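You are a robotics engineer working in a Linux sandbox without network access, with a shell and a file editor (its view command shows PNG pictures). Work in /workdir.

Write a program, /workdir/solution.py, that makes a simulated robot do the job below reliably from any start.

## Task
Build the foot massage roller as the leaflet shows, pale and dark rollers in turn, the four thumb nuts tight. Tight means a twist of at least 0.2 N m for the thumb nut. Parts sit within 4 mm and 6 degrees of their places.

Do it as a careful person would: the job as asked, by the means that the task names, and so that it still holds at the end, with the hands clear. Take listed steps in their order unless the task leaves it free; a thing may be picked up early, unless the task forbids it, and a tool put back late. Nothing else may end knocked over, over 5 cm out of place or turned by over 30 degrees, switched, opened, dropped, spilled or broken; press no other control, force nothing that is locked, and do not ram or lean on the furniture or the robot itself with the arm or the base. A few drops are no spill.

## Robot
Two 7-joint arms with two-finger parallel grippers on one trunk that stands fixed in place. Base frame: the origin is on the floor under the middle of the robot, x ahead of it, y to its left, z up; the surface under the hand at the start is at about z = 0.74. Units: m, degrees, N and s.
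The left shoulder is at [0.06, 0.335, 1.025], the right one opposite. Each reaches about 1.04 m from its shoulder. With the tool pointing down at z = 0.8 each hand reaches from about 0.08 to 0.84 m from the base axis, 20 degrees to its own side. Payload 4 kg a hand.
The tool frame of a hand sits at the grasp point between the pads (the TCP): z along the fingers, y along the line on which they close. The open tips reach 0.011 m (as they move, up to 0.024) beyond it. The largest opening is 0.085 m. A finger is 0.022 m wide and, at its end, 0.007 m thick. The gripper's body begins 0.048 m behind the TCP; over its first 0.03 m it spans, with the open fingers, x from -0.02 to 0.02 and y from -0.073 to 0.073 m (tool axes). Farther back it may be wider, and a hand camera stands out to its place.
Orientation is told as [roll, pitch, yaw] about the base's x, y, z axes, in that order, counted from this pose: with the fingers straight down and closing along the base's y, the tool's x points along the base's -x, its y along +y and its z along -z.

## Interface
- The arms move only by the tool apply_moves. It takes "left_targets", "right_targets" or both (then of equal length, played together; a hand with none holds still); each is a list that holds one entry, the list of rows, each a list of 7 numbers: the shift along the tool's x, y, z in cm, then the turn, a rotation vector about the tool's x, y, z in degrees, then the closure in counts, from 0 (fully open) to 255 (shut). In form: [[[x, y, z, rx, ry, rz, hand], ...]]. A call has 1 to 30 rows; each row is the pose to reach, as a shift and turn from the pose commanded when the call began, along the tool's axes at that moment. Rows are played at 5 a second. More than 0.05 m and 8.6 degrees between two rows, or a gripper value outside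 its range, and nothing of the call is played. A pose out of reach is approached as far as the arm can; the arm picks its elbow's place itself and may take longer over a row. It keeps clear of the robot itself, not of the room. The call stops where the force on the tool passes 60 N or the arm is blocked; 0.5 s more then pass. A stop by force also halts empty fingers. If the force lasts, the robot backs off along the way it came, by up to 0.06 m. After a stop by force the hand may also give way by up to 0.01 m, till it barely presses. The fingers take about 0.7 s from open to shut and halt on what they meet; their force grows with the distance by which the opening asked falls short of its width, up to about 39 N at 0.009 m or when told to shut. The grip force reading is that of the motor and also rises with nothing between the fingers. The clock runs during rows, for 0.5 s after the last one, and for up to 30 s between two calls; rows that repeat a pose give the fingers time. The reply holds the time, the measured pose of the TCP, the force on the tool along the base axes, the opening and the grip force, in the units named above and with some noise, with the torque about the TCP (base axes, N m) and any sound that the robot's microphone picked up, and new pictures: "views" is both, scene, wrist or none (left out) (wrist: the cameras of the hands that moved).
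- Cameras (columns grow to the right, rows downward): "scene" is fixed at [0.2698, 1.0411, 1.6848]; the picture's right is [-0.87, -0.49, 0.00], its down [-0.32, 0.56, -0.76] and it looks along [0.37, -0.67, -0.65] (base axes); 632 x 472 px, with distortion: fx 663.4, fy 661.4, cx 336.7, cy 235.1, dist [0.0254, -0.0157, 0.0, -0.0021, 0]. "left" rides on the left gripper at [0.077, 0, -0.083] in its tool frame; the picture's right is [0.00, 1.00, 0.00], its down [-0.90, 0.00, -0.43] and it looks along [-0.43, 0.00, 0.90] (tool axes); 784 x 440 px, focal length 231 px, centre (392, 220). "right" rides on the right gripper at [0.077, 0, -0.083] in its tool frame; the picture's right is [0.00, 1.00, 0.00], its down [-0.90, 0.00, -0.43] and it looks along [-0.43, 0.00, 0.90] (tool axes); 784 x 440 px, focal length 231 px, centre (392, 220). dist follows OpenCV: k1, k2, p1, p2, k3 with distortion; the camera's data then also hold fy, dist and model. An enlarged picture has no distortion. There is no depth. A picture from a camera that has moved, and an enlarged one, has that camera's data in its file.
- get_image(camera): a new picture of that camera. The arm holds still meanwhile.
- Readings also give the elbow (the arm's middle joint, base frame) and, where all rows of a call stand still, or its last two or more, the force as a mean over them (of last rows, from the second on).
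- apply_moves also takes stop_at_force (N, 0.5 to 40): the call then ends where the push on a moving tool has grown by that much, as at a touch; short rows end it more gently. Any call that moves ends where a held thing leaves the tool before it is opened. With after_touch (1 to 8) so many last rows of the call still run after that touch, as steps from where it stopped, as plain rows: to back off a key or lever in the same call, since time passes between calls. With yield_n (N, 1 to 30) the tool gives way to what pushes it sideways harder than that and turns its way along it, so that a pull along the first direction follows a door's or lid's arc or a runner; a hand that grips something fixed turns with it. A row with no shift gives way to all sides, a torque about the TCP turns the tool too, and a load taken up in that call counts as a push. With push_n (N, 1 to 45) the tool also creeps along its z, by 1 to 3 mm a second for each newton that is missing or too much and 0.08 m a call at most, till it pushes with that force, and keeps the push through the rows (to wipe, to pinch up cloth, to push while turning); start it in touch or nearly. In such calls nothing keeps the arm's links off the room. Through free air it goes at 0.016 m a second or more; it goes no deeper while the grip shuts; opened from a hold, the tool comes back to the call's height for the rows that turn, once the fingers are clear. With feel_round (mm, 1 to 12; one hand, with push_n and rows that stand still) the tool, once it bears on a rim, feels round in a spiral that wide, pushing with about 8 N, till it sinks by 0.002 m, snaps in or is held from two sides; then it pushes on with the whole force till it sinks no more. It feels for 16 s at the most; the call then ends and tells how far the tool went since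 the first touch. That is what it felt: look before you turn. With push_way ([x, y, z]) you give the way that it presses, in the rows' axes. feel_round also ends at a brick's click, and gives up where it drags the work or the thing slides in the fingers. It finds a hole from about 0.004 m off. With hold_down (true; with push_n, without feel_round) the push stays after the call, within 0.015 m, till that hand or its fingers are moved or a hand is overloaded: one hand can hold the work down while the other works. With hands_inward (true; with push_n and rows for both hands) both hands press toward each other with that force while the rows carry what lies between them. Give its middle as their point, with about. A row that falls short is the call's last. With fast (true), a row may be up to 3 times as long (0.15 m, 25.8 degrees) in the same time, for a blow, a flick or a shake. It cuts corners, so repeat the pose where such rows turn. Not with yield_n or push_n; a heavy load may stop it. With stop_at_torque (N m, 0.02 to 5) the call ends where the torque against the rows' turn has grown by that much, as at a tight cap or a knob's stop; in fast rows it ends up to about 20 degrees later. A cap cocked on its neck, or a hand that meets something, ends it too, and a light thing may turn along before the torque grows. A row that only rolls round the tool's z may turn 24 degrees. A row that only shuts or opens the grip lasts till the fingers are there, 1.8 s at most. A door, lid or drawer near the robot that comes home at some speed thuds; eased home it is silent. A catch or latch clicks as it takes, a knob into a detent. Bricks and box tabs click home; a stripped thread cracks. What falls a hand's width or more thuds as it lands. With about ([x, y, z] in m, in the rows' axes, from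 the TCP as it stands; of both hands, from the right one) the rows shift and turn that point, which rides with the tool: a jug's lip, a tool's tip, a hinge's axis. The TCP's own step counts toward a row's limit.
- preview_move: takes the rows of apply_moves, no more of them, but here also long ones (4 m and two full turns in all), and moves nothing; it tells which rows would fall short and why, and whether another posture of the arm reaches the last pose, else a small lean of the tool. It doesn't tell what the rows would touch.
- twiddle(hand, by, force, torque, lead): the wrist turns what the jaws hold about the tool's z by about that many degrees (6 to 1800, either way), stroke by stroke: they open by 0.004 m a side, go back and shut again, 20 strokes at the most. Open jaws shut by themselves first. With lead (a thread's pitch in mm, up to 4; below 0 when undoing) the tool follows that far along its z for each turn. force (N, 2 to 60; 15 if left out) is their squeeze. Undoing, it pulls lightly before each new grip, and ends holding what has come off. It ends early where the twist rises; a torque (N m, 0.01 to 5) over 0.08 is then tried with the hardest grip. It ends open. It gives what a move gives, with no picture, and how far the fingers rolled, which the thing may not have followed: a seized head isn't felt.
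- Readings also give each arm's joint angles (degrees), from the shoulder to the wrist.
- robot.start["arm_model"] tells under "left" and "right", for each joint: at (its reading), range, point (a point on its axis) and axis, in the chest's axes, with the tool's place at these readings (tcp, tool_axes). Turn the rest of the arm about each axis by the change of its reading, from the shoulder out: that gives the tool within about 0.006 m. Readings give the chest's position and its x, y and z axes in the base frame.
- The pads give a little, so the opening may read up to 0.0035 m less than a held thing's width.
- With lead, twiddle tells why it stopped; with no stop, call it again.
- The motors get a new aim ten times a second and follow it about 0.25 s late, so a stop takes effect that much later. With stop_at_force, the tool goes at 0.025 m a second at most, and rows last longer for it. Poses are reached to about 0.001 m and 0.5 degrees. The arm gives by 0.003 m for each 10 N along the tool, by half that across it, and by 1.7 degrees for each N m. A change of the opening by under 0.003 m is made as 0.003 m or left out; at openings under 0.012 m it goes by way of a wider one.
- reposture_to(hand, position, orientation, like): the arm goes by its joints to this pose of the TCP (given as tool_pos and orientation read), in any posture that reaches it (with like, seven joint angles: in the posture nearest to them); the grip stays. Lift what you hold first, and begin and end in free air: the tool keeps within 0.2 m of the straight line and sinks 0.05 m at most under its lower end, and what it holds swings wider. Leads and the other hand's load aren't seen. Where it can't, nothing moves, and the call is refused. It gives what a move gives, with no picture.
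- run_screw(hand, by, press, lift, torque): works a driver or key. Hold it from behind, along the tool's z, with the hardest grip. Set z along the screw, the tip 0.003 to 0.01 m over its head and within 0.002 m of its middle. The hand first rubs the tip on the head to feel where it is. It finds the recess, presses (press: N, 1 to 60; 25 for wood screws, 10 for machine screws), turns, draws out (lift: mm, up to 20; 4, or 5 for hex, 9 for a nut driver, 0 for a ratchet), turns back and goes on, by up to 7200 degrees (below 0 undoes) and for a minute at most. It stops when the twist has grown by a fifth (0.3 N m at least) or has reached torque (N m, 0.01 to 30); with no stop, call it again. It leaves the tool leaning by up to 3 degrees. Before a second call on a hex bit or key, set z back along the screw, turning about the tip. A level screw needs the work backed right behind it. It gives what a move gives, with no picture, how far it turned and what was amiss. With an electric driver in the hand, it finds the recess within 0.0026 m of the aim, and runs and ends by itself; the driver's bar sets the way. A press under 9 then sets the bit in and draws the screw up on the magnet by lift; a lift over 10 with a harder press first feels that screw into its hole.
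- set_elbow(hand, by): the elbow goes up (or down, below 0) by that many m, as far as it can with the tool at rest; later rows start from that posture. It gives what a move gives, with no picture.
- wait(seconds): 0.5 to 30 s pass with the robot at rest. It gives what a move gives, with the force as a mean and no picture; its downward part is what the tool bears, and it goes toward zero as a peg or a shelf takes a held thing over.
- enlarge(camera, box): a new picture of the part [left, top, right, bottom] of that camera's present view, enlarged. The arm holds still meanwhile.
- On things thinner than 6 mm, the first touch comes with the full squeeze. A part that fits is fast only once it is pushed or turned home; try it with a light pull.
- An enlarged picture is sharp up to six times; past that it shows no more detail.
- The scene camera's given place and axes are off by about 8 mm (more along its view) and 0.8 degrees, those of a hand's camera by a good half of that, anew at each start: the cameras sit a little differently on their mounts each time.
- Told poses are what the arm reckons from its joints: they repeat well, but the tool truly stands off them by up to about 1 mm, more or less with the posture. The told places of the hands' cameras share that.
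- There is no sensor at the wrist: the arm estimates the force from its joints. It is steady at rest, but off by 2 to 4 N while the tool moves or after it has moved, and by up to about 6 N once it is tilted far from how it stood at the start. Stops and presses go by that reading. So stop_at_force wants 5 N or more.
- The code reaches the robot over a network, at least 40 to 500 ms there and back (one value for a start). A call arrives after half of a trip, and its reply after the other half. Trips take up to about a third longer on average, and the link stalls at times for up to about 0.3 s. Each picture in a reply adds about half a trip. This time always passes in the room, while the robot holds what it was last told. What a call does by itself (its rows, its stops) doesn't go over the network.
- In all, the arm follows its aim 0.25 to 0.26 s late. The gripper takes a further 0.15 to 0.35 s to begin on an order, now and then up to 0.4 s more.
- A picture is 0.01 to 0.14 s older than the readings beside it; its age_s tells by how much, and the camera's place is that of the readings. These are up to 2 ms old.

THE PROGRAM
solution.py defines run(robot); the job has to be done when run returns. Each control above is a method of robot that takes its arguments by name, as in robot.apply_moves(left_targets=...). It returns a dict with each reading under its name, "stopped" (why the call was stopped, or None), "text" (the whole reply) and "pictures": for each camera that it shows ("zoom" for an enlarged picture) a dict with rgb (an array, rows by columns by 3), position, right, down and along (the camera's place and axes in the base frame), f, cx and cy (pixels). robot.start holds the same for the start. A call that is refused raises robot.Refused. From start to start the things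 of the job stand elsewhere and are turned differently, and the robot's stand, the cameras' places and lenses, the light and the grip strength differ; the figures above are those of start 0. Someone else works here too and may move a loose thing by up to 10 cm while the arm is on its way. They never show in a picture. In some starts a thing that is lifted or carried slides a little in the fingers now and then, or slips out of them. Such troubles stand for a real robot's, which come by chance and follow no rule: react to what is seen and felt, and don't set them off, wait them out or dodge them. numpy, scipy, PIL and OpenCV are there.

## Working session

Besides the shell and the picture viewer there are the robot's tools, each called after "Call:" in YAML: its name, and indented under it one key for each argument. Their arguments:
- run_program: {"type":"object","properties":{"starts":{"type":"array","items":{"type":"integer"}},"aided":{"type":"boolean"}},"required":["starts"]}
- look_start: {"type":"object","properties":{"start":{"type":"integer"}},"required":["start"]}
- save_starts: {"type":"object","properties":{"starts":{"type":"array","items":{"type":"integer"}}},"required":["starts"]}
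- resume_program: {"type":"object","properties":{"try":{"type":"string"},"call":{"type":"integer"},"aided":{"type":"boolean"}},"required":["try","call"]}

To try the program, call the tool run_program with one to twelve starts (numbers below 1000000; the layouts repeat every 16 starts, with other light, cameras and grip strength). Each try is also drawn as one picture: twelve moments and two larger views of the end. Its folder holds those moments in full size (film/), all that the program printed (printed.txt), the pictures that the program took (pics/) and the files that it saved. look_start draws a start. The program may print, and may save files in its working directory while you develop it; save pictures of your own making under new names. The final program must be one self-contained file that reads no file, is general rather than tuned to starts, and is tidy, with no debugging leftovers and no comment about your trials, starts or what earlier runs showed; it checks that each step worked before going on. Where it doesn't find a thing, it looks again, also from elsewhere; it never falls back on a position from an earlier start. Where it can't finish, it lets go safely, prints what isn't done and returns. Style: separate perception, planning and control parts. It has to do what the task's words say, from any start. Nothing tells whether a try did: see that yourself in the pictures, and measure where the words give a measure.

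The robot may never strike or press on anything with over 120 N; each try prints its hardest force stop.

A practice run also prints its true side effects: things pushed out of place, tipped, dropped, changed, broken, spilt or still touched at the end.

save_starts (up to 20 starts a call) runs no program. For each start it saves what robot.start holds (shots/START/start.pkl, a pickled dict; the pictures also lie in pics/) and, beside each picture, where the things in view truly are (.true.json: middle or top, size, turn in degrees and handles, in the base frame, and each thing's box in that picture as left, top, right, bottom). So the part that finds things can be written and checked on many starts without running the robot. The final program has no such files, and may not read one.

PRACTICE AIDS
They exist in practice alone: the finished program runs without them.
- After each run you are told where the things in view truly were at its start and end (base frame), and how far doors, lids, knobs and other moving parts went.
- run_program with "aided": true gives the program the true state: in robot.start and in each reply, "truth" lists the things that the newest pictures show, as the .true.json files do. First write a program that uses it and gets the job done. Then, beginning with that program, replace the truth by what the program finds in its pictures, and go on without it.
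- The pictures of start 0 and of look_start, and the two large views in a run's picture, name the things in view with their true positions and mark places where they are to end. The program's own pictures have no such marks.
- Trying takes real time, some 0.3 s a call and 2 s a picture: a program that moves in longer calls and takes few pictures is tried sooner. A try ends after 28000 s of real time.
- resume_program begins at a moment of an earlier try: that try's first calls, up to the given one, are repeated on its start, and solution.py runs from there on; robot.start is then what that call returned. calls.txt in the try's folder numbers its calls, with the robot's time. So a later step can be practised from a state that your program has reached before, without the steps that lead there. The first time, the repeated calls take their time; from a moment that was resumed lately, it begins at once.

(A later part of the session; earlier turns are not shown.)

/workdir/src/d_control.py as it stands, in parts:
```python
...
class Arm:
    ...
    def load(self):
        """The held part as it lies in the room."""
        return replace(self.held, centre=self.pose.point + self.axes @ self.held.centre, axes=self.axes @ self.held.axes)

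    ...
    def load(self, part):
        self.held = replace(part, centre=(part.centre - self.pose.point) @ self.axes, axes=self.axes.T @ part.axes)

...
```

```bash
cd /workdir && cat runs/020_start162/log.txt
```

```text
#0 t0 recover the nut part slipped out
#6 t683   find_base base ok [649.6  49.  750. ] tilt 0.0 sup 1.00 moved [0.6 0.  0. ] px 0.5 err[-0.4 -0.   0. ] dyaw -0.2 truetilt 0
#6 t683   review nut ok [540.  -49.5 747. ] tilt 0.0 sup 0.96 moved [ 0.  0. -0.] px 0.0 err[ 0.   0.5 -0. ] dyaw 0.0 truetilt 0
#6 t683   review nut ok [541.   18.8 747. ] tilt 0.0 sup 1.00 moved [-0. -0. -0.] px 0.0 err[ 0.  -0.2 -0. ] dyaw 0.0 truetilt 0
#6 t683    posture 0 -> 1 [531.4  87.6 753. ] 116 err[-0.6  0.6  0. ] dyaw 0.0 truetilt 90
#6 t683   discover nut ok [531.5  87.3 752.6] tilt 4.3 sup 0.71 moved [-0.3  0.  -0.4] px 1.1 err[-0.5  0.3 -0.4] dyaw 0.0 truetilt 90
#6 t683   discover nut ok [531.3  87.6 753. ] tilt 0.0 sup 0.66 moved [0.3 0.1 0. ] px 0.3 err[-0.7  0.6  0. ] dyaw 0.0 truetilt 90
#6 t683 fill far left nut
#8 t692   inspect base ok [649.6  49.9 750. ] tilt 0.0 sup 1.00 moved [-0.9  0.   0. ] px 7.6 err[-0.4  0.9  0. ] dyaw -0.1 truetilt 0
#8 t692 pick nut[531.3  87.6 753. ] 115 Grasp(side=1, yaw=np.float64(115.20078157008959), pitch=40.0, shift=0.0, spare=0.014)
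#9 t694   pick nut ok [532.7  87.3 753. ] tilt 0.0 sup 0.93 moved [-0.8 -1.1 -0. ] px 1.4 err[0.7 0.3 0. ] dyaw 0.0 truetilt 90
#9 t694    posture 1 -> 1 [532.7  87.3 753. ] 117 err[ 0.7  0.3 -0. ] dyaw 0.0 truetilt 90
#10 t697   pick nut ok [532.2  87.3 753. ] tilt 0.0 sup 0.96 moved [ 0.2  0.5 -0. ] px 0.7 err[ 0.2  0.3 -0. ] dyaw 0.0 truetilt 90
#10 t697    posture 1 -> 1 [532.2  87.3 753. ] 116 err[ 0.2  0.3 -0. ] dyaw 0.0 truetilt 90
#11 t700     apply_m {'stop_at_force': 12} z 0.7685 F [2.7, -1.5, 4.3] gap 0.0401 
#11 t700   pick nut ok [532.5  87.7 753. ] tilt 0.0 sup 0.89 moved [ 0.2 -0.5 -0. ] px 0.6 err[ 0.5  0.7 -0. ] dyaw 0.0 truetilt 90
#11 t700    posture 1 -> 1 [532.5  87.7 753. ] 118 err[ 0.5  0.7 -0. ] dyaw 0.0 truetilt 90
#14 t703    settle [ 0.6  0.1 -0.3] -0.16
#15 t705   pick nut ok [531.6  87.3 753. ] tilt 0.0 sup 0.94 moved [0.1 1.  0. ] px 1.8 err[-1.4  0.3 -0. ] dyaw 0.0 truetilt 90
#15 t705 put_down left nut[580. 270. 753.] 0
#17 t711   check_load nut ok [580.1 270.2 824.6] tilt 1.1 sup 0.91 moved [-0.1 -0.1 -0.8] px 0.3 err[ 1.1 -0.8 -0.4] dyaw 0.0 truetilt 91
#18 t716     apply_m {'stop_at_force': 9} z 0.7684 F [1.1, -0.2, 3.6] gap 0.0255 
#19 t717 pick nut[580. 270. 753.] -130 Grasp(side=1, yaw=np.float64(49.62461453175467), pitch=0.0, shift=0.0, spare=0.014)
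#22 t726   pick nut ok [577.4 272.1 753. ] tilt 0.0 sup 0.62 moved [ 0.1 -3.4 -0. ] px 3.9 err[ 0.4 -0.9 -0. ] dyaw 0.0 truetilt 90
#22 t726    posture 1 -> 1 [576.9 272.6 753. ] -133 err[-0.1 -0.4 -0. ] dyaw 0.0 truetilt 90
#23 t728   pick nut FAIL [576.7 272.8 753. ] tilt 0.0 sup 0.65 moved [-0.1 -0.3 -0. ] px 0.3 err[-0.3 -0.2 -0. ] dyaw 0.0 truetilt 90
#23 t728 recover the nut part is not where it was
#27 t736   find_base base ok [648.8  49.  750. ] tilt 0.0 sup 0.96 moved [ 0.9 -0.8 -0. ] px 1.0 err[-1.2 -0.   0. ] dyaw -0.2 truetilt 0
#27 t736    posture 1 -> 1 [576.2 272.4 753. ] -131 err[-0.8 -0.6 -0. ] dyaw 0.0 truetilt 90
#27 t736   review nut FAIL [576.2 272.3 753. ] tilt 0.0 sup 0.60 moved [ 0.1  0.  -0. ] px 0.1 err[-0.8 -0.7 -0. ] dyaw 0.0 truetilt 90
#27 t736    posture 0 -> 1 [576.2 272.4 753. ] -131 err[-0.8 -0.6 -0. ] dyaw 0.0 truetilt 90
#27 t736 survey
#36 t759   find_base base ok [650.   49.6 750. ] tilt 0.0 sup 0.98 moved [-0.6  1.2  0. ] px 1.1 err[0.  0.6 0. ] dyaw -0.2 truetilt 0
#36 t759   review nut ok [540.1 -49.2 747. ] tilt 0.0 sup 0.89 moved [ 0.  0. -0.] px 0.0 err[ 0.1  0.8 -0. ] dyaw 0.0 truetilt 0
#36 t759   review nut ok [541.1  19.3 747. ] tilt 0.0 sup 0.99 moved [-0. -0. -0.] px 0.0 err[ 0.1  0.3 -0. ] dyaw 0.0 truetilt 0
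#36 t759   review nut ok [ 670.6 -129.7  747. ] tilt 0.0 sup 0.95 moved [ 0.  0. -0.] px 0.0 err[-0.4  0.3 -0. ] dyaw 0.0 truetilt 0
#36 t759    posture 0 -> 1 [575.7 272.4 753. ] -125 err[-1.3 -0.6  0. ] dyaw 0.0 truetilt 90
#36 t759   discover nut ok [576.5 272.4 754.7] tilt 1.6 sup 0.71 moved [-0.4  0.6  1.7] px 0.1 err[-0.5 -0.6  1.7] dyaw 0.0 truetilt 90
#36 t759   discover nut ok [575.8 272.4 753. ] tilt 0.0 sup 0.71 moved [ 0.4 -0.6  0. ] px 0.4 err[-1.2 -0.6  0. ] dyaw 0.0 truetilt 90
#36 t759 fill far left nut
#39 t770   inspect base ok [649.1  48.7 750. ] tilt 0.0 sup 0.92 moved [ 1.  -0.9 -0. ] px 1.5 err[-0.9 -0.3  0. ] dyaw 0.0 truetilt 0
#39 t770 pick nut[575.8 272.4 753. ] -125 Grasp(side=1, yaw=np.float64(55.04910222113676), pitch=0.0, shift=0.0, spare=0.014)
#40 t771   pick nut FAIL [574.7 270.7 753. ] tilt 0.0 sup 0.65 moved [ 2.   0.1 -0. ] px 1.7 err[-2.3 -2.3  0. ] dyaw 0.0 truetilt 90
#40 t771 recover the nut part is not where it was
#44 t779   find_base base ok [649.4  49.3 750. ] tilt 0.0 sup 1.00 moved [-0.6  0.3 -0. ] px 0.5 err[-0.6  0.3  0. ] dyaw -0.1 truetilt 0
#44 t779    posture 1 -> 1 [576.6 272.4 753. ] -131 err[-0.4 -0.6  0. ] dyaw 0.0 truetilt 90
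#44 t779   review nut ok [576.6 272.4 753. ] tilt 0.0 sup 0.63 moved [ 0.   0.1 -0. ] px 0.0 err[-0.4 -0.6  0. ] dyaw 0.0 truetilt 90
#44 t779 fill far left nut
#46 t784   inspect base ok [649.4  49.4 750. ] tilt 0.0 sup 1.00 moved [-0.1 -0.1 -0. ] px 0.3 err[-0.6  0.4  0. ] dyaw -0.0 truetilt 0
#46 t784 pick nut[576.6 272.4 753. ] -132 Grasp(side=1, yaw=np.float64(48.125689141330184), pitch=0.0, shift=0.0, spare=0.014)
#47 t786   pick nut FAIL [574.8 271.6 753. ] tilt 0.0 sup 0.55 moved [ 1.8 -0.8 -0. ] px 1.7 err[-2.2 -1.4  0. ] dyaw 0.0 truetilt 90
#47 t786 recover the nut part is not where it was
#51 t794   find_base base ok [649.2  49.2 750. ] tilt 0.0 sup 1.00 moved [ 0.3 -0.2  0. ] px 0.3 err[-0.8  0.2  0. ] dyaw -0.1 truetilt 0
#51 t794    posture 1 -> 1 [576.4 272.5 753. ] -131 err[-0.6 -0.5 -0. ] dyaw 0.0 truetilt 90
#51 t794   review nut ok [576.4 272.4 753. ] tilt 0.0 sup 0.64 moved [ 0.   0.1 -0. ] px 0.0 err[-0.6 -0.6 -0. ] dyaw 0.0 truetilt 90
#51 t794 fill far left nut
#53 t798   inspect base ok [649.5  49.5 750. ] tilt 0.0 sup 1.00 moved [-0.3  0.3 -0. ] px 0.6 err[-0.5  0.5  0. ] dyaw -0.0 truetilt 0
#53 t798 pick nut[576.4 272.4 753. ] -131 Grasp(side=1, yaw=np.float64(48.9358256571484), pitch=0.0, shift=0.0, spare=0.014)
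#54 t800   pick nut FAIL [575.  271.8 753. ] tilt 0.0 sup 0.55 moved [ 1.4 -0.7 -0. ] px 1.4 err[-2.  -1.2 -0. ] dyaw 0.0 truetilt 90
#54 t800 recover the nut part is not where it was
#58 t808   find_base base ok [648.9  49.  750. ] tilt 0.0 sup 1.00 moved [ 0.5 -0.6  0. ] px 0.8 err[-1.1 -0.   0. ] dyaw -0.1 truetilt 0
#58 t808    posture 1 -> 1 [576.3 272.5 753. ] -131 err[-0.7 -0.5 -0. ] dyaw 0.0 truetilt 90
#58 t808   review nut ok [576.3 272.4 753. ] tilt 0.0 sup 0.62 moved [ 0.   0.1 -0. ] px 0.0 err[-0.7 -0.6 -0. ] dyaw 0.0 truetilt 90
#58 t808 fill far left nut
#60 t813   inspect base ok [649.1  49.2 750. ] tilt 0.0 sup 1.00 moved [-0.2  0.2 -0. ] px 0.6 err[-0.9  0.2  0. ] dyaw -0.0 truetilt 0
#60 t813 pick nut[576.3 272.4 753. ] -132 Grasp(side=1, yaw=np.float64(48.369785853721424), pitch=0.0, shift=0.0, spare=0.014)
#61 t814   pick nut FAIL [575.1 271.5 753. ] tilt 0.0 sup 0.58 moved [ 1.5 -0.4 -0. ] px 1.4 err[-1.9 -1.5 -0. ] dyaw 0.0 truetilt 90
#61 t814 recover the nut part is not where it was
#65 t822   find_base base ok [649.1  49.1 750. ] tilt 0.0 sup 1.00 moved [0. 0. 0.] px 0.2 err[-0.9  0.1  0. ] dyaw -0.1 truetilt 0
#65 t822    posture 1 -> 1 [576.5 272.5 753. ] -129 err[-0.5 -0.5 -0. ] dyaw 0.0 truetilt 90
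#65 t822   review nut ok [576.5 272.4 753. ] tilt 0.0 sup 0.64 moved [ 0.  0. -0.] px 0.0 err[-0.5 -0.6 -0. ] dyaw 0.0 truetilt 90
#65 t822 fill far left nut
#67 t827   inspect base ok [649.2  49.6 750. ] tilt 0.0 sup 1.00 moved [-0.4  0.1 -0. ] px 0.7 err[-0.8  0.6  0. ] dyaw -0.1 truetilt 0
#67 t827 pick nut[576.5 272.4 753. ] -130 Grasp(side=1, yaw=np.float64(50.41992112685068), pitch=0.0, shift=0.0, spare=0.014)
#68 t829   pick nut FAIL [576.  272.7 753. ] tilt 0.0 sup 0.50 moved [ 0.1 -0.6 -0. ] px 0.2 err[-1.  -0.3 -0. ] dyaw 0.0 truetilt 90
#68 t829 recover the nut part is not where it was
#72 t837   find_base base ok [649.1  49.1 750. ] tilt 0.0 sup 1.00 moved [ 0.4 -0.2 -0. ] px 0.4 err[-0.9  0.1  0. ] dyaw -0.1 truetilt 0
#72 t837    posture 1 -> 1 [576.4 272.5 753. ] -130 err[-0.6 -0.5 -0. ] dyaw 0.0 truetilt 90
#72 t837   review nut ok [576.4 272.5 753. ] tilt 0.0 sup 0.65 moved [-0.  0. -0.] px 0.0 err[-0.6 -0.5 -0. ] dyaw 0.0 truetilt 90
#72 t837 fill far left nut
#74 t842   inspect base ok [649.3  49.4 750. ] tilt 0.0 sup 1.00 moved [-0.3  0.2 -0. ] px 0.6 err[-0.7  0.4  0. ] dyaw -0.0 truetilt 0
#74 t842 pick nut[576.4 272.5 753. ] -131 Grasp(side=1, yaw=np.float64(49.26423560312949), pitch=0.0, shift=0.0, spare=0.014)
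#75 t844   pick nut FAIL [575.1 271.6 753. ] tilt 0.0 sup 0.60 moved [ 1.5 -0.3 -0. ] px 1.5 err[-1.9 -1.4 -0. ] dyaw 0.0 truetilt 90
```

```bash
cd /workdir && cat tmp/crop.py; cat tmp/show.py; cat tmp/keepall.py; cat tmp/ds.py
```

```text
"""crop.py run side x0 y0 x1 y1 k calls..."""
import sys; sys.path.insert(0,'/workdir')
from replay import *
R=[r for r in pickle.load(open('/workdir/'+sys.argv[1]+'/rec.pkl','rb')) if not isinstance(r[2],str)]; side=sys.argv[2]; x0,y0,x1,y1=map(int,sys.argv[3:7]); k=float(sys.argv[7])
ims=[cv2.resize(unpack(R[int(n)][2])['pictures'][side]['rgb'][y0:y1,x0:x1],None,fx=k,fy=k,interpolation=cv2.INTER_CUBIC)[...,::-1] for n in sys.argv[8:]]
per=max(1,1600//ims[0].shape[1])
if len(ims)>per:
    while len(ims)%per: ims.append(ims[0]*0)
cv2.imwrite('/workdir/tmp/a.png',np.vstack([np.hstack(ims[i:i+per]) for i in range(0,len(ims),per)]))
"""show.py run:call[:kind] ... : draws stored tracks (refitted with the present code); --crop for a zoom on the part"""
from ds import *
ims=[]
for a in sys.argv[1:]:
    if a[0]=='-': continue
    run,n,*kind=a.split(':'); run=glob.glob(f'/workdir/runs/*{run}')[-1]
    for k in tracks(run,lambda k:k.n==int(n) and (not kind or k.kind==kind[0])):
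        q=replace(k.was); fit([q],k.views,k.others,k.doubt,k.search); print(a,k.who,k.kind,f'sup {support(q,k.views,k.others):.2f}',k.kind!='base' and looks_right(q,k.views,k.others),(q.centre-k.true['centre'])*1000,q.tilt)
        for v in k.views:
            if '--crop' in sys.argv:
                u=np.clip(v.project(q.centre).astype(int),[65,65],[719,375])*2; ims.append(draw(v,[q],k.others,2)[u[1]-130:u[1]+130,u[0]-130:u[0]+130])
                if k.kind=='nut': print('   tones',np.median(v.tones(v.colours(v.project(q.to_world(ring(UP)[0]*.007+.007*UP))[None])[0]),1),v.colours(v.project(q.to_world(ring(UP,4)[0]*.007+.007*UP))[None])[0].round().tolist(),v.camera.table.round())
            else: ims.append(draw(v,[q],k.others,1))
per=1600//ims[0].shape[1]
while len(ims)%per and len(ims)>per: ims.append(ims[0]*0)
cv2.imwrite('/workdir/tmp/a.png',np.vstack([np.hstack(ims[i:i+per]) for i in range(0,len(ims),per)]))
"""keepall.py run... : replays with the run's own code and stores every track() (pictures by call number)"""
import sys; sys.path.insert(0,'/workdir')
from replay import *
for run in sys.argv[1:]:
    G={'__name__':'sol'}; exec(open('/workdir/'+run+'/solution.py').read(),G); keep=[]; t0=G['_track']; pics={}
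    def tr(part,views,others,doubt,search):
        was=G['replace'](part); ok=t0(part,views,others,doubt,search); f=sys._getframe(2); who=f.f_code.co_name
        if who=='confirm': who=f.f_back.f_code.co_name
        if who!='discover':
            vs=[]
            for v in views:
                if not hasattr(v,'key'): v.key=len(pics); pics[v.key]=dict(png=cv2.imencode('.png',(v.rgb*100).astype(np.uint16))[1] if 0 else None,n=v.n,side=v.side,told_eye=v.told_eye,told_axes=v.told_axes,gripper=v.gripper,focal=v.focal,middle=v.middle,camera=dict(vars(v.camera)))
                vs.append(v.key)
            keep.append(dict(n=G['NOW']['n'],who=who,ok=ok,was=dict(vars(was)),now=dict(vars(part)),views=vs,others=[dict(vars(o)) for o in others if o is not part],doubt=doubt,search=search,truth=G['NOW']['truth']))
        return ok
    G['_track']=tr; v0=G['Arm'].view
    def view(self):
        v=v0(self); v.n=G['NOW']['n']; v.side=self.name; return v
    G['Arm'].view=view
    G['run'](Fake('/workdir/'+run))
    pickle.dump((keep,pics),open('/workdir/'+run+'/tracks.pkl','wb'))
import pickle,numpy as np,glob,cv2,sys,time
sys.path.insert(0,'/workdir')
exec(open('/workdir/src/a_kit.py').read()+open('/workdir/src/b_see.py').read())
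np.set_printoptions(precision=2,suppress=True,linewidth=170)
NAME={'roller base':'base','notched bar':'bar','top rail':'rail','ribbed roller':'pale','studded roller':'dark','thumb nut':'nut'}
def as_part(t):
    k=NAME[t['name']]; return lying(k,*t['centre'][:2],t['yaw']+(90 if k in ROLLERS else 0),CRADLE_LIFT if k in ROLLERS else 0)
def load(f):
    D=pickle.load(open(f,'rb')); cams={'left':Camera(),'right':Camera()}; V={'left':[],'right':[]}; T={}
    for d in D:
        v=View(cams[d['side']],d['cam'],d['p']+d['R']@[0.077,0,-0.083],[b@d['R'].T+d['p'] for b in gripper_blocks(d['gap'])]); v.tag=d['tag']; V[d['side']].append(v)
        for t in d['truth']:
            if t['name'] in NAME and abs(t['centre'][1])<.65 and t['centre'][0]<1: T.setdefault(tuple(t['centre']),t)
    for s in V: cams[s].table=table_colour(V[s][:4])
    return V,[as_part(t) for t in T.values()]
FILES=sorted(glob.glob('/workdir/runs/009*/data.pkl'))
def draw(v,parts,others=(),k=2):
    im=cv2.resize(np.clip(v.rgb,0,255).astype(np.uint8),None,fx=k,fy=k,interpolation=cv2.INTER_CUBIC)
    m=cv2.resize(v.unhidden.astype(np.uint8),None,fx=k,fy=k,interpolation=cv2.INTER_NEAREST)
    im[cv2.morphologyEx(m,cv2.MORPH_GRADIENT,np.ones((2,2)))>0]=(0,200,255)
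    for p in parts:
        P,N,S=outline(p,v,others)
        if len(P)<4: continue
        _,o,w,_,_=edge_terms(p,v,others,0)
        for u,a,b in zip(v.project(P),o,w): cv2.circle(im,tuple(((u+.5)*k-.5).round().astype(int)),1,(0,255,0) if abs(a)<1.2 and b>.1 else (255,0,0),-1)
    return im[...,::-1]
def kept():
    out=[]
    for n,a,b,vs,oth,d,s,T in pickle.load(open('/workdir/tmp/keep.pkl','rb')):
        V=[]
        for x in vs:
            v=View.__new__(View); v.__dict__.update(x); c=Camera(); c.__dict__.update(x['camera']); v.camera=c; V.append(v)
        out.append((n,Part(**a),Part(**b),V,[Part(**o) for o in oth],d,s,T))
    return out
def tracks(run,want=lambda k:True):
    keep,pics=pickle.load(open(run+'/tracks.pkl','rb')); R=[r for r in pickle.load(open(run+'/rec.pkl','rb')) if not isinstance(r[2],str)]
    from types import SimpleNamespace as NS
    for k in keep:
        k=NS(**k); k.was=Part(**k.was); k.now=Part(**k.now); k.others=[Part(**o) for o in k.others]; k.kind=k.was.kind; k.run=run[-12:]
        if not want(k): continue
        V=[]
        for i in k.views:
            p=pics[i]; c=Camera(); c.__dict__.update(p['camera']); pic=dict(R[p['n']][2]['pictures'][p['side']]); pic['rgb']=cv2.imdecode(pic['rgb'],1); V.append(View(c,pic,p['told_eye'],p['gripper']))
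        k.views=V; T=[t for t in k.truth if NAME.get(t['name'])==k.kind]; k.true=min(T,key=lambda t:np.linalg.norm(t['centre']-k.was.centre)) if T else None
        yield k
```

```bash
cd /workdir && cat replay.py; python3 - <<'EOF'
import sys; sys.path.insert(0,'/workdir')
import pickle
R=[r for r in pickle.load(open('/workdir/runs/020_start162/rec.pkl','rb')) if not isinstance(r[2],str)]
print(len(R))
EOF
python3 tmp/keepall.py runs/020_start162 | tail -1; cd tmp; python3 show.py 020_start162:23 020_start162:27:nut 020_start162:40 020_start162:47 --crop
```

```text
"""python3 replay.py runs/NNN [stop_call] : replays recorded replies through solution.py"""
import sys,pickle,cv2,numpy as np
class Done(BaseException): pass
def unpack(r):
    r=dict(r); r['pictures']={k:{**p,'rgb':cv2.imdecode(p['rgb'],1)} for k,p in r['pictures'].items()}; return r
class Fake:
    replay=True
    class Refused(Exception): pass
    def __init__(s,d,stop=10**9): s.R=pickle.load(open(d+'/rec.pkl','rb')); s.start=unpack(s.R[0][2]); s.i=0; s.stop=stop
    def __getattr__(s,n):
        def f(**k):
            s.i+=1
            if s.i>=len(s.R) or s.i>s.stop or s.R[s.i][0]!=n: raise Done(s.i)
            if isinstance(s.R[s.i][2],str): raise s.Refused(s.R[s.i][2])
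            return unpack(s.R[s.i][2])
        return f
77
clock 846 calls 76 cpu 13
020_start162:23 pick nut sup 0.65 False [-0.25 -0.21 -0.  ] 1.4787793334710982e-06
   tones [ 0.27  0.31 -0.05] [[120.0, 116.0, 81.0], [112.0, 82.0, 22.0], [104.0, 95.0, 63.0], [228.0, 216.0, 175.0]] [ 98. 114.  98.]
020_start162:27:nut review nut sup 0.60 False [-0.84 -0.67 -0.  ] 1.4787793334710982e-06
   tones [ 0.33  0.38 -0.02] [[140.0, 133.0, 99.0], [96.0, 69.0, 19.0], [82.0, 75.0, 46.0], [164.0, 135.0, 68.0]] [ 98. 114.  98.]
   tones [0.25 0.26 0.06] [[122.0, 121.0, 95.0], [98.0, 71.0, 20.0], [97.0, 81.0, 49.0], [223.0, 214.0, 168.0]] [ 98. 114.  98.]
   tones [ 0.33  0.6  -0.07] [[169.0, 156.0, 106.0], [89.0, 65.0, 20.0], [78.0, 63.0, 28.0], [180.0, 157.0, 78.0]] [ 98. 114.  98.]
   tones [ 0.39  0.73 -0.43] [[58.0, 51.0, 22.0], [102.0, 75.0, 22.0], [64.0, 54.0, 24.0], [128.0, 99.0, 39.0]] [ 98. 114.  98.]
020_start162:40 pick nut sup 0.65 False [-2.35 -2.32  0.  ] 0.0
   tones [0.29 0.31 0.04] [[121.0, 127.0, 104.0], [100.0, 72.0, 20.0], [99.0, 75.0, 28.0], [202.0, 179.0, 113.0]] [ 98. 114.  98.]
020_start162:47 pick nut sup 0.55 False [-2.17 -1.44  0.  ] 1.2074182697257333e-06
   tones [0.27 0.22 0.05] [[126.0, 130.0, 104.0], [103.0, 74.0, 23.0], [150.0, 133.0, 91.0], [208.0, 192.0, 163.0]] [ 98. 114.  98.]
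```

View /workdir/tmp/a.png

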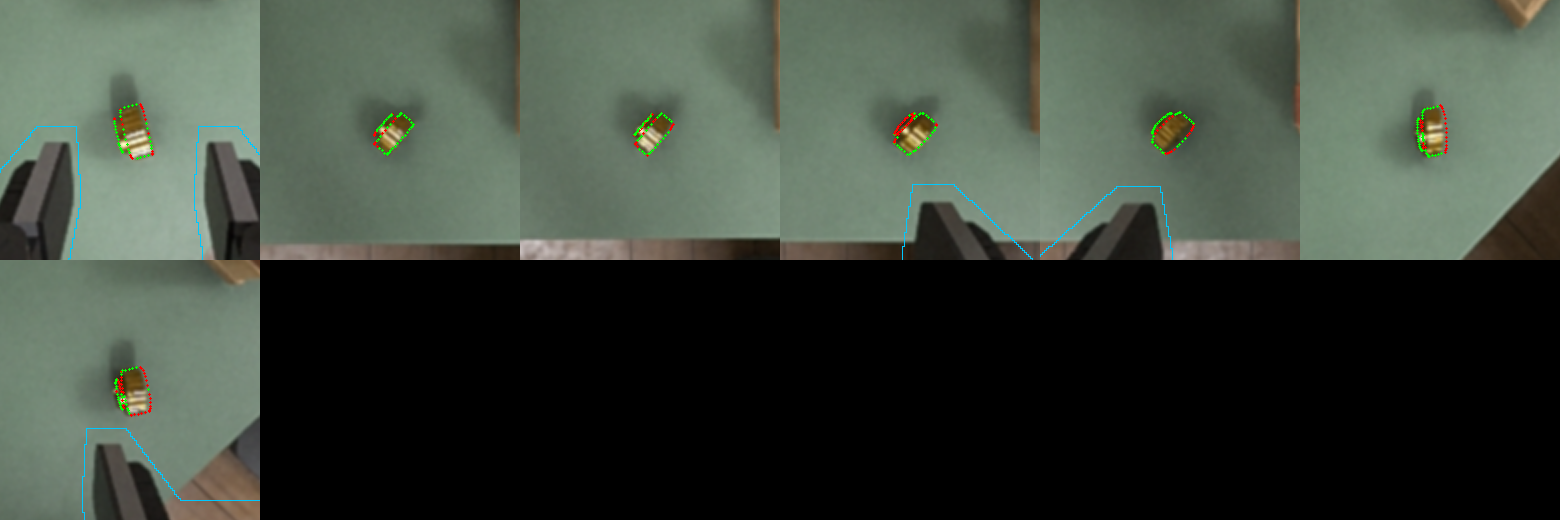

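```bash
cd /workdir && python3 - <<'EOF'
import sys; sys.path.insert(0,'/workdir')
import pickle
R=[r for r in pickle.load(open('/workdir/runs/020_start162/rec.pkl','rb')) if not isinstance(r[2],str)]
for n in list(range(15,28))+[38,39,40]:
    r=R[n][2]; print(n,R[n][0],len(R[n][1].get('left_targets',[[]])[0]),r['left_tool_pos'],r['left_orientation'],r['left_joint angles'],r['left_finger_gap'],r.get('stopped'))
print(R[22][2]['text'][:1500])
print(R[23][2]['text'][:1500])
EOF
```

```text
15 apply_moves 3 [0.5298, 0.0941, 0.7684] [-0.2, 39.7, 117.5] [-18.1, 56.1, -39.6, 118.2, 15.2, -8.6, 46.4] 0.0255 None
16 apply_moves 4 [0.5294, 0.0944, 0.8399] [0.4, 39.8, 117.9] [-22.9, 47.7, -47.2, 117.3, 13.4, 1.5, 43.1] 0.0255 None
17 apply_moves 18 [0.5745, 0.2657, 0.8408] [-0.3, 40.1, -130.1] [28.2, 41.0, -1.5, 106.7, -115.3, -45.7, 48.1] 0.0255 None
18 apply_moves 19 [0.5748, 0.2655, 0.7684] [0.4, 40.1, -129.7] [30.5, 49.9, 2.0, 107.7, -106.7, -39.7, 34.9] 0.0255 None
19 apply_moves 3 [0.5746, 0.2652, 0.7672] [-0.2, 39.7, -130.1] [30.1, 50.0, 1.5, 107.2, -107.6, -39.9, 36.2] 0.0357 None
20 apply_moves 3 [0.5745, 0.2645, 0.864] [-0.1, 40.0, -130.0] [27.0, 38.3, -3.4, 105.9, -117.4, -48.1, 51.5] 0.0394 None
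21 apply_moves 24 [0.5748, 0.2679, 0.8644] [-0.1, 16.3, 123.3] [-35.0, 92.7, -117.3, 97.3, -89.2, -101.2, 175.4] 0.0394 None
22 apply_moves 12 [0.5748, 0.2678, 0.8643] [-0.1, 16.3, 123.3] [-35.0, 92.7, -117.3, 97.3, -89.2, -101.2, 175.4] 0.0394 None
23 apply_moves 13 [0.5748, 0.2678, 0.8643] [-0.1, 16.3, 123.3] [-35.0, 92.7, -117.3, 97.3, -89.2, -101.2, 175.4] 0.0394 None
24 apply_moves 10 [0.5425, 0.1828, 0.9231] [0.6, 24.9, -179.5] [-22.3, 73.3, -106.0, 110.5, -86.3, -98.2, 91.2] 0.0847 None
25 apply_moves 4 [0.5247, 0.2719, 0.9222] [-0.1, 24.9, -179.9] [-37.1, 72.3, -108.3, 117.8, -89.4, -94.5, 97.3] 0.0847 None
26 apply_moves 3 [0.5727, 0.2725, 0.9219] [-0.2, 24.9, 179.6] [-35.5, 74.1, -106.3, 109.6, -86.2, -93.6, 105.1] 0.0847 None
27 apply_moves 4 [0.542, 0.3627, 0.9232] [-0.2, 25.2, -180.0] [-50.0, 76.3, -111.2, 115.7, -88.2, -93.3, 112.5] 0.0847 None
38 apply_moves 9 [0.5049, 0.426, 0.9842] [-0.4, 8.8, 134.0] [-49.7, 80.4, -127.4, 93.3, -103.0, -117.2, 175.1] 0.0598 None
39 apply_moves 10 [0.5097, 0.4173, 0.9811] [-0.4, 8.3, 133.0] [-48.3, 80.3, -126.4, 92.9, -102.8, -117.0, 175.4] 0.0598 None
40 apply_moves 13 [0.5093, 0.4159, 0.9799] [-0.4, 8.3, 133.0] [-48.3, 80.3, -126.3, 93.1, -102.8, -116.8, 175.2] 0.0401 None
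clock: 726.3
left_tool_pos: [0.5748, 0.2678, 0.8643]
left_orientation: [-0.1, 16.3, 123.3]
left_wrist_force: [2.2, -2.0, 1.8]
left_torque: [0.46, 0.3, -0.03]
left_finger_gap: 0.0394
left_gripper_force: 0.0
left_joint angles: [-35.0, 92.7, -117.3, 97.3, -89.2, -101.2, 175.4]
left_elbow: [0.3962, 0.5829, 1.0109]
left hand out of reach, approached as far as the arm can: row 1 (row 1: joint 7 at its end (1 is at the shoulder); short by 0.0 m and 7.0 degrees)
right_tool_pos: [0.4797, -0.4485, 1.0008]
right_orientation: [0.4, 10.1, -139.9]
right_wrist_force: [-0.8, -1.0, 0.4]
right_torque: [0.11, -0.13, -0.03]
right_finger_gap: 0.0605
right_gripper_force: 0.2
right_joint angles: [-32.7, 16.9, -13.9, 96.6, -5.1, 61.5, 61.8]
right_elbow: [0.1591, -0.4, 1.4278]
left joints allow a turn about the tool's z of: [0.0, -350.0]
chest position: [0.0002, -0.0001, 1.0248]
chest axes: [[1.0, 0.0, 0.0], [0.0, 1.0, 0.0], [0.0, 0.0, 1.0]]
clock: 727.7
left_tool_pos: [0.5748, 0.2678, 0.8643]
left_orientation: [-0.1, 16.3, 123.3]
left_wrist_force: [2.2, -2.0, 1.8]
left_torque: [0.46, 0.3, -0.03]
left_finger_gap: 0.0394
left_gripper_force: 0.1
left_joint angles: [-35.0, 92.7, -117.3, 97.3, -89.2, -101.2, 175.4]
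left_elbow: [0.3962, 0.5829, 1.0109]
left hand out of reach, approached as far as the arm can: row 1 (row 1: joint 7 at its end (1 is at the shoulder); short by 0.005 m and 6.0 degrees)
right_tool_pos: [0.4797, -0.4485, 1.0008]
right_orientation: [0.4, 10.1, -139.9]
right_wrist_force: [-0.8, -1.0, 0.5]
right_torque: [0.11, -0.14, -0.04]
right_finger_gap: 0.0605
right_gripper_force: 0.1
right_joint angles: [-32.7, 16.9, -13.9, 96.6, -5.1, 61.5, 61.8]
right_elbow: [0.1591, -0.4, 1.4278]
left joints allow a turn about the tool's z of: [0.0, -350.0]
chest position: [0.0002, -0.0001, 1.0248]
chest axes: [[1.0, 0.0, 0.0], [0.0, 1.0, 0.0], [0.0, 0.0, 1.0]]
```

```bash
cd /workdir && python3 - <<'EOF'
import sys,glob; sys.path.insert(0,'/workdir')
import pickle,numpy as np
for run in sorted(glob.glob('runs/017*'))+['runs/019_start167']:
    R=[r for r in pickle.load(open(run+'/rec.pkl','rb')) if not isinstance(r[2],str)]
    out=[]
    for s in ('left','right'):
        J=np.array([r[2][s+'_joint angles'] for r in R[3:]])
        i=J[:,5].argmin()+3
        out.append(f"{s} j5 {J[:,4].min():.0f}..{J[:,4].max():.0f} j6 {J[:,5].min():.0f}..{J[:,5].max():.0f} j7 {J[:,6].min():.0f}..{J[:,6].max():.0f} @{R[i][2][s+'_tool_pos']}{R[i][2][s+'_orientation']}")
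    short=[(n,[l for l in r[2]['text'].split('\n') if 'out of reach' in l][0][-90:]) for n,r in enumerate(R) if 'out of reach' in r[2].get('text','')]
    print(run[-3:],*out,short[:3],sep='\n   ')
print(R[0][2].keys())
R=[r for r in pickle.load(open('runs/017_start167/rec.pkl','rb')) if not isinstance(r[2],str)]
for j in R[0][2]['arm_model']['left']['joints'] if isinstance(R[0][2]['arm_model']['left'],dict) and 'joints' in R[0][2]['arm_model']['left'] else [R[0][2]['arm_model']['left']]: print(j)
R=[r for r in pickle.load(open('runs/019_start167/rec.pkl','rb')) if not isinstance(r[2],str)]
for n in range(8,38):
    r=R[n][2]; print(n,r['left_tool_pos'],r['left_orientation'],r['left_joint angles'])
EOF
```

```text
160
   left j5 -14..34 j6 7..74 j7 -29..137 @[0.5909, 0.177, 0.8004][0.4, 25.5, -179.8]
   right j5 -13..36 j6 14..78 j7 -64..130 @[0.5905, -0.0781, 0.7995][-0.3, 25.4, -179.7]
   []
161
   left j5 -15..44 j6 5..76 j7 -29..164 @[0.5808, 0.1984, 0.8003][-0.3, 25.2, 179.8]
   right j5 -34..36 j6 9..88 j7 -166..129 @[0.6291, -0.1526, 0.7816][-0.3, 25.3, -155.1]
   []
162
   left j5 -14..30 j6 8..81 j7 -58..143 @[0.5897, 0.1776, 0.8001][-0.1, 24.9, 179.9]
   right j5 -13..32 j6 15..84 j7 -63..136 @[0.5898, -0.078, 0.7996][0.2, 25.2, -179.8]
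   []
163
   left j5 -14..43 j6 7..79 j7 -29..164 @[0.5901, 0.1772, 0.7999][0.1, 25.1, 179.8]
   right j5 -34..36 j6 13..87 j7 -172..128 @[0.6942, -0.3068, 0.7817][0.2, 25.4, -178.4]
   []
164
   left j5 -14..42 j6 10..83 j7 -53..164 @[0.6002, 0.1579, 0.8][0.0, 25.2, 180.0]
   right j5 -35..37 j6 10..86 j7 -162..129 @[0.6743, -0.2844, 0.7812][0.2, 25.4, -172.9]
   []
165
   left j5 -14..43 j6 7..80 j7 -65..164 @[0.5898, 0.1775, 0.7989][-0.2, 25.3, 179.7]
   right j5 -35..34 j6 15..88 j7 -167..134 @[0.5897, -0.0777, 0.7984][-0.1, 25.3, 180.0]
   []
166
   left j5 -15..42 j6 9..83 j7 -29..165 @[0.6005, 0.1571, 0.8004][-0.1, 25.6, 180.0]
   right j5 -72..35 j6 9..93 j7 -170..135 @[0.6363, -0.2037, 0.7816][0.0, 25.1, -158.3]
   []
167
   left j5 -24..43 j6 10..84 j7 -53..168 @[0.6003, 0.1577, 0.7999][-0.1, 25.1, 179.8]
   right j5 -14..34 j6 15..81 j7 -69..135 @[0.6002, -0.0989, 0.7998][0.1, 25.2, -179.8]
   []
167
   left j5 -1..48 j6 25..64 j7 -53..112 @[0.5251, 0.1484, 0.923][-0.1, 25.1, 180.0]
   right j5 5..5 j6 62..62 j7 52..52 @[0.4802, -0.4491, 1.0001][-0.1, 10.1, -140.2]
   []
dict_keys(['stopped', 'text', 'clock', 'left_tool_pos', 'left_orientation', 'left_wrist_force', 'left_torque', 'left_finger_gap', 'left_gripper_force', 'left_joint angles', 'left_elbow', 'right_tool_pos', 'right_orientation', 'right_wrist_force', 'right_torque', 'right_finger_gap', 'right_gripper_force', 'right_joint angles', 'right_elbow', "left joints allow a turn about the tool's z of", 'chest position', 'chest axes', 'stopped in row 5 (left hand)', 'truth', 'pictures', 'arm_model'])
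{'at': [-6.89, 24.26, -32.62, 82.71, 13.15, 76.8, 153.57], 'range': [[-175.0, 175.0], [-126.0, 126.0], [-175.0, 175.0], [2.0, 145.0], [-175.0, 175.0], [-117.0, 117.0], [-175.0, 175.0]], 'point': [[0.06, 0.33, -0.1284], [0.0594, 0.3353, 0.0], [0.1444, 0.352, 0.1918], [0.2278, 0.3567, 0.385], [0.4071, 0.2607, 0.339], [0.4994, 0.2147, 0.3149], [0.4994, 0.2145, 0.1474]], 'axis': [[0.0, 0.0, -1.0], [-0.12, 0.9928, 0.0], [0.408, 0.0493, 0.9117], [0.3868, 0.8952, -0.2215], [0.8721, -0.4332, -0.2276], [0.4448, 0.8956, 0.0], [0.0006, -0.0003, -1.0]], 'slides': [False, False, False, False, False, False, False], 'tcp': [0.4995, 0.2144, 0.0054], 'tool_axes': [[-1.0, -0.0003, -0.0006], [-0.0003, 1.0, -0.0003], [0.0006, -0.0003, -1.0]]}
8 [0.5991, 0.1569, 0.8641] [0.3, -0.1, 89.9] [4.0, 47.3, -26.7, 74.2, 21.6, 63.7, 57.2]
9 [0.5314, 0.0968, 0.8646] [0.0, -15.2, 45.1] [17.5, 41.7, -29.1, 89.3, 40.8, 58.8, 71.4]
10 [0.5304, 0.0971, 0.7826] [0.0, -15.1, 45.2] [20.1, 48.7, -24.6, 93.0, 46.3, 49.1, 64.6]
11 [0.5309, 0.0963, 0.7646] [0.0, -15.1, 44.7] [20.7, 50.4, -23.5, 93.5, 47.8, 47.0, 63.4]
12 [0.5313, 0.0965, 0.7645] [-0.2, -14.7, 45.2] [20.3, 50.4, -23.7, 93.4, 47.4, 46.9, 63.5]
13 [0.5312, 0.0963, 0.7645] [-0.1, -14.9, 45.0] [20.5, 50.4, -23.6, 93.4, 47.6, 46.9, 63.5]
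14 [0.5316, 0.0959, 0.7642] [0.1, -15.1, 44.8] [20.7, 50.6, -23.6, 93.0, 47.6, 47.4, 63.5]
15 [0.5302, 0.0967, 0.7659] [-0.1, -15.2, 44.8] [20.7, 50.2, -23.5, 93.7, 47.8, 47.0, 63.2]
16 [0.5305, 0.0978, 0.7998] [0.4, -15.0, 44.7] [19.3, 47.2, -25.7, 92.3, 44.9, 51.4, 66.8]
17 [0.5703, 0.2468, 0.8069] [-0.1, -14.8, 90.2] [7.7, 47.5, -17.0, 85.8, 31.7, 57.7, 50.4]
18 [0.5705, 0.2702, 0.7731] [-0.7, 67.9, 89.2] [-51.7, 89.4, -60.3, 76.7, 2.4, 60.4, 111.6]
19 [0.5707, 0.2702, 0.7591] [0.5, 67.8, 90.3] [-51.3, 90.7, -59.6, 75.6, 2.8, 60.6, 112.1]
20 [0.5701, 0.2698, 0.7587] [0.5, 68.0, 90.2] [-51.3, 90.9, -59.7, 75.5, 2.8, 60.7, 112.3]
21 [0.5703, 0.2694, 0.865] [0.4, 67.8, 90.5] [-53.2, 80.3, -64.0, 80.6, -1.4, 62.0, 105.6]
22 [0.5698, 0.2457, 0.8646] [-0.3, 0.0, 90.1] [-9.3, 42.4, -31.9, 86.6, 25.0, 57.8, 60.7]
23 [0.5695, 0.2461, 0.7986] [0.0, 0.3, 87.1] [-8.4, 48.1, -29.8, 89.7, 28.5, 49.8, 61.1]
24 [0.57, 0.2465, 0.7671] [0.0, -0.1, 87.5] [-7.0, 50.9, -27.7, 90.6, 30.2, 46.1, 59.2]
25 [0.5702, 0.2468, 0.7675] [-0.1, -0.2, 88.4] [-6.9, 50.8, -27.5, 90.6, 30.0, 46.0, 58.5]
26 [0.5702, 0.2467, 0.7676] [-0.1, -0.1, 88.4] [-6.9, 50.8, -27.5, 90.6, 30.0, 46.0, 58.5]
27 [0.5708, 0.2457, 0.7665] [0.1, 0.4, 88.9] [-7.2, 51.1, -27.7, 90.4, 29.6, 46.0, 58.5]
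28 [0.5706, 0.2457, 0.7664] [0.1, 0.3, 88.9] [-7.2, 51.1, -27.7, 90.4, 29.6, 46.0, 58.5]
29 [0.5703, 0.2468, 0.7787] [0.1, 0.4, 88.9] [-7.7, 49.9, -28.3, 90.2, 29.0, 47.4, 59.1]
30 [0.5707, 0.2441, 0.778] [-0.1, -0.1, 89.9] [-6.7, 49.8, -27.6, 90.1, 29.0, 47.3, 57.6]
31 [0.5715, 0.2622, 0.7735] [-0.4, 67.9, 89.8] [-52.3, 91.5, -64.2, 77.6, 7.2, 59.1, 107.6]
32 [0.5703, 0.2596, 0.76] [0.0, 68.1, 90.2] [-52.1, 92.9, -63.6, 77.1, 7.6, 58.8, 108.4]
33 [0.5705, 0.2598, 0.7598] [0.5, 68.2, 90.4] [-51.9, 93.0, -63.6, 76.6, 7.5, 59.4, 108.4]
34 [0.572, 0.2605, 0.7586] [-0.2, 68.1, 89.9] [-51.8, 93.1, -63.6, 76.4, 7.6, 59.2, 108.6]
35 [0.5699, 0.2606, 0.8629] [-0.1, 67.8, 89.9] [-53.6, 82.7, -67.8, 81.4, 3.3, 60.5, 102.0]
36 [0.5704, 0.2502, 0.8648] [0.2, 0.1, 119.7] [-5.8, 40.9, -24.5, 86.3, 18.7, 56.9, 36.6]
37 [0.5707, 0.2526, 0.7871] [0.0, -0.3, 120.2] [-4.0, 47.5, -21.1, 90.0, 21.7, 46.8, 33.8]
```

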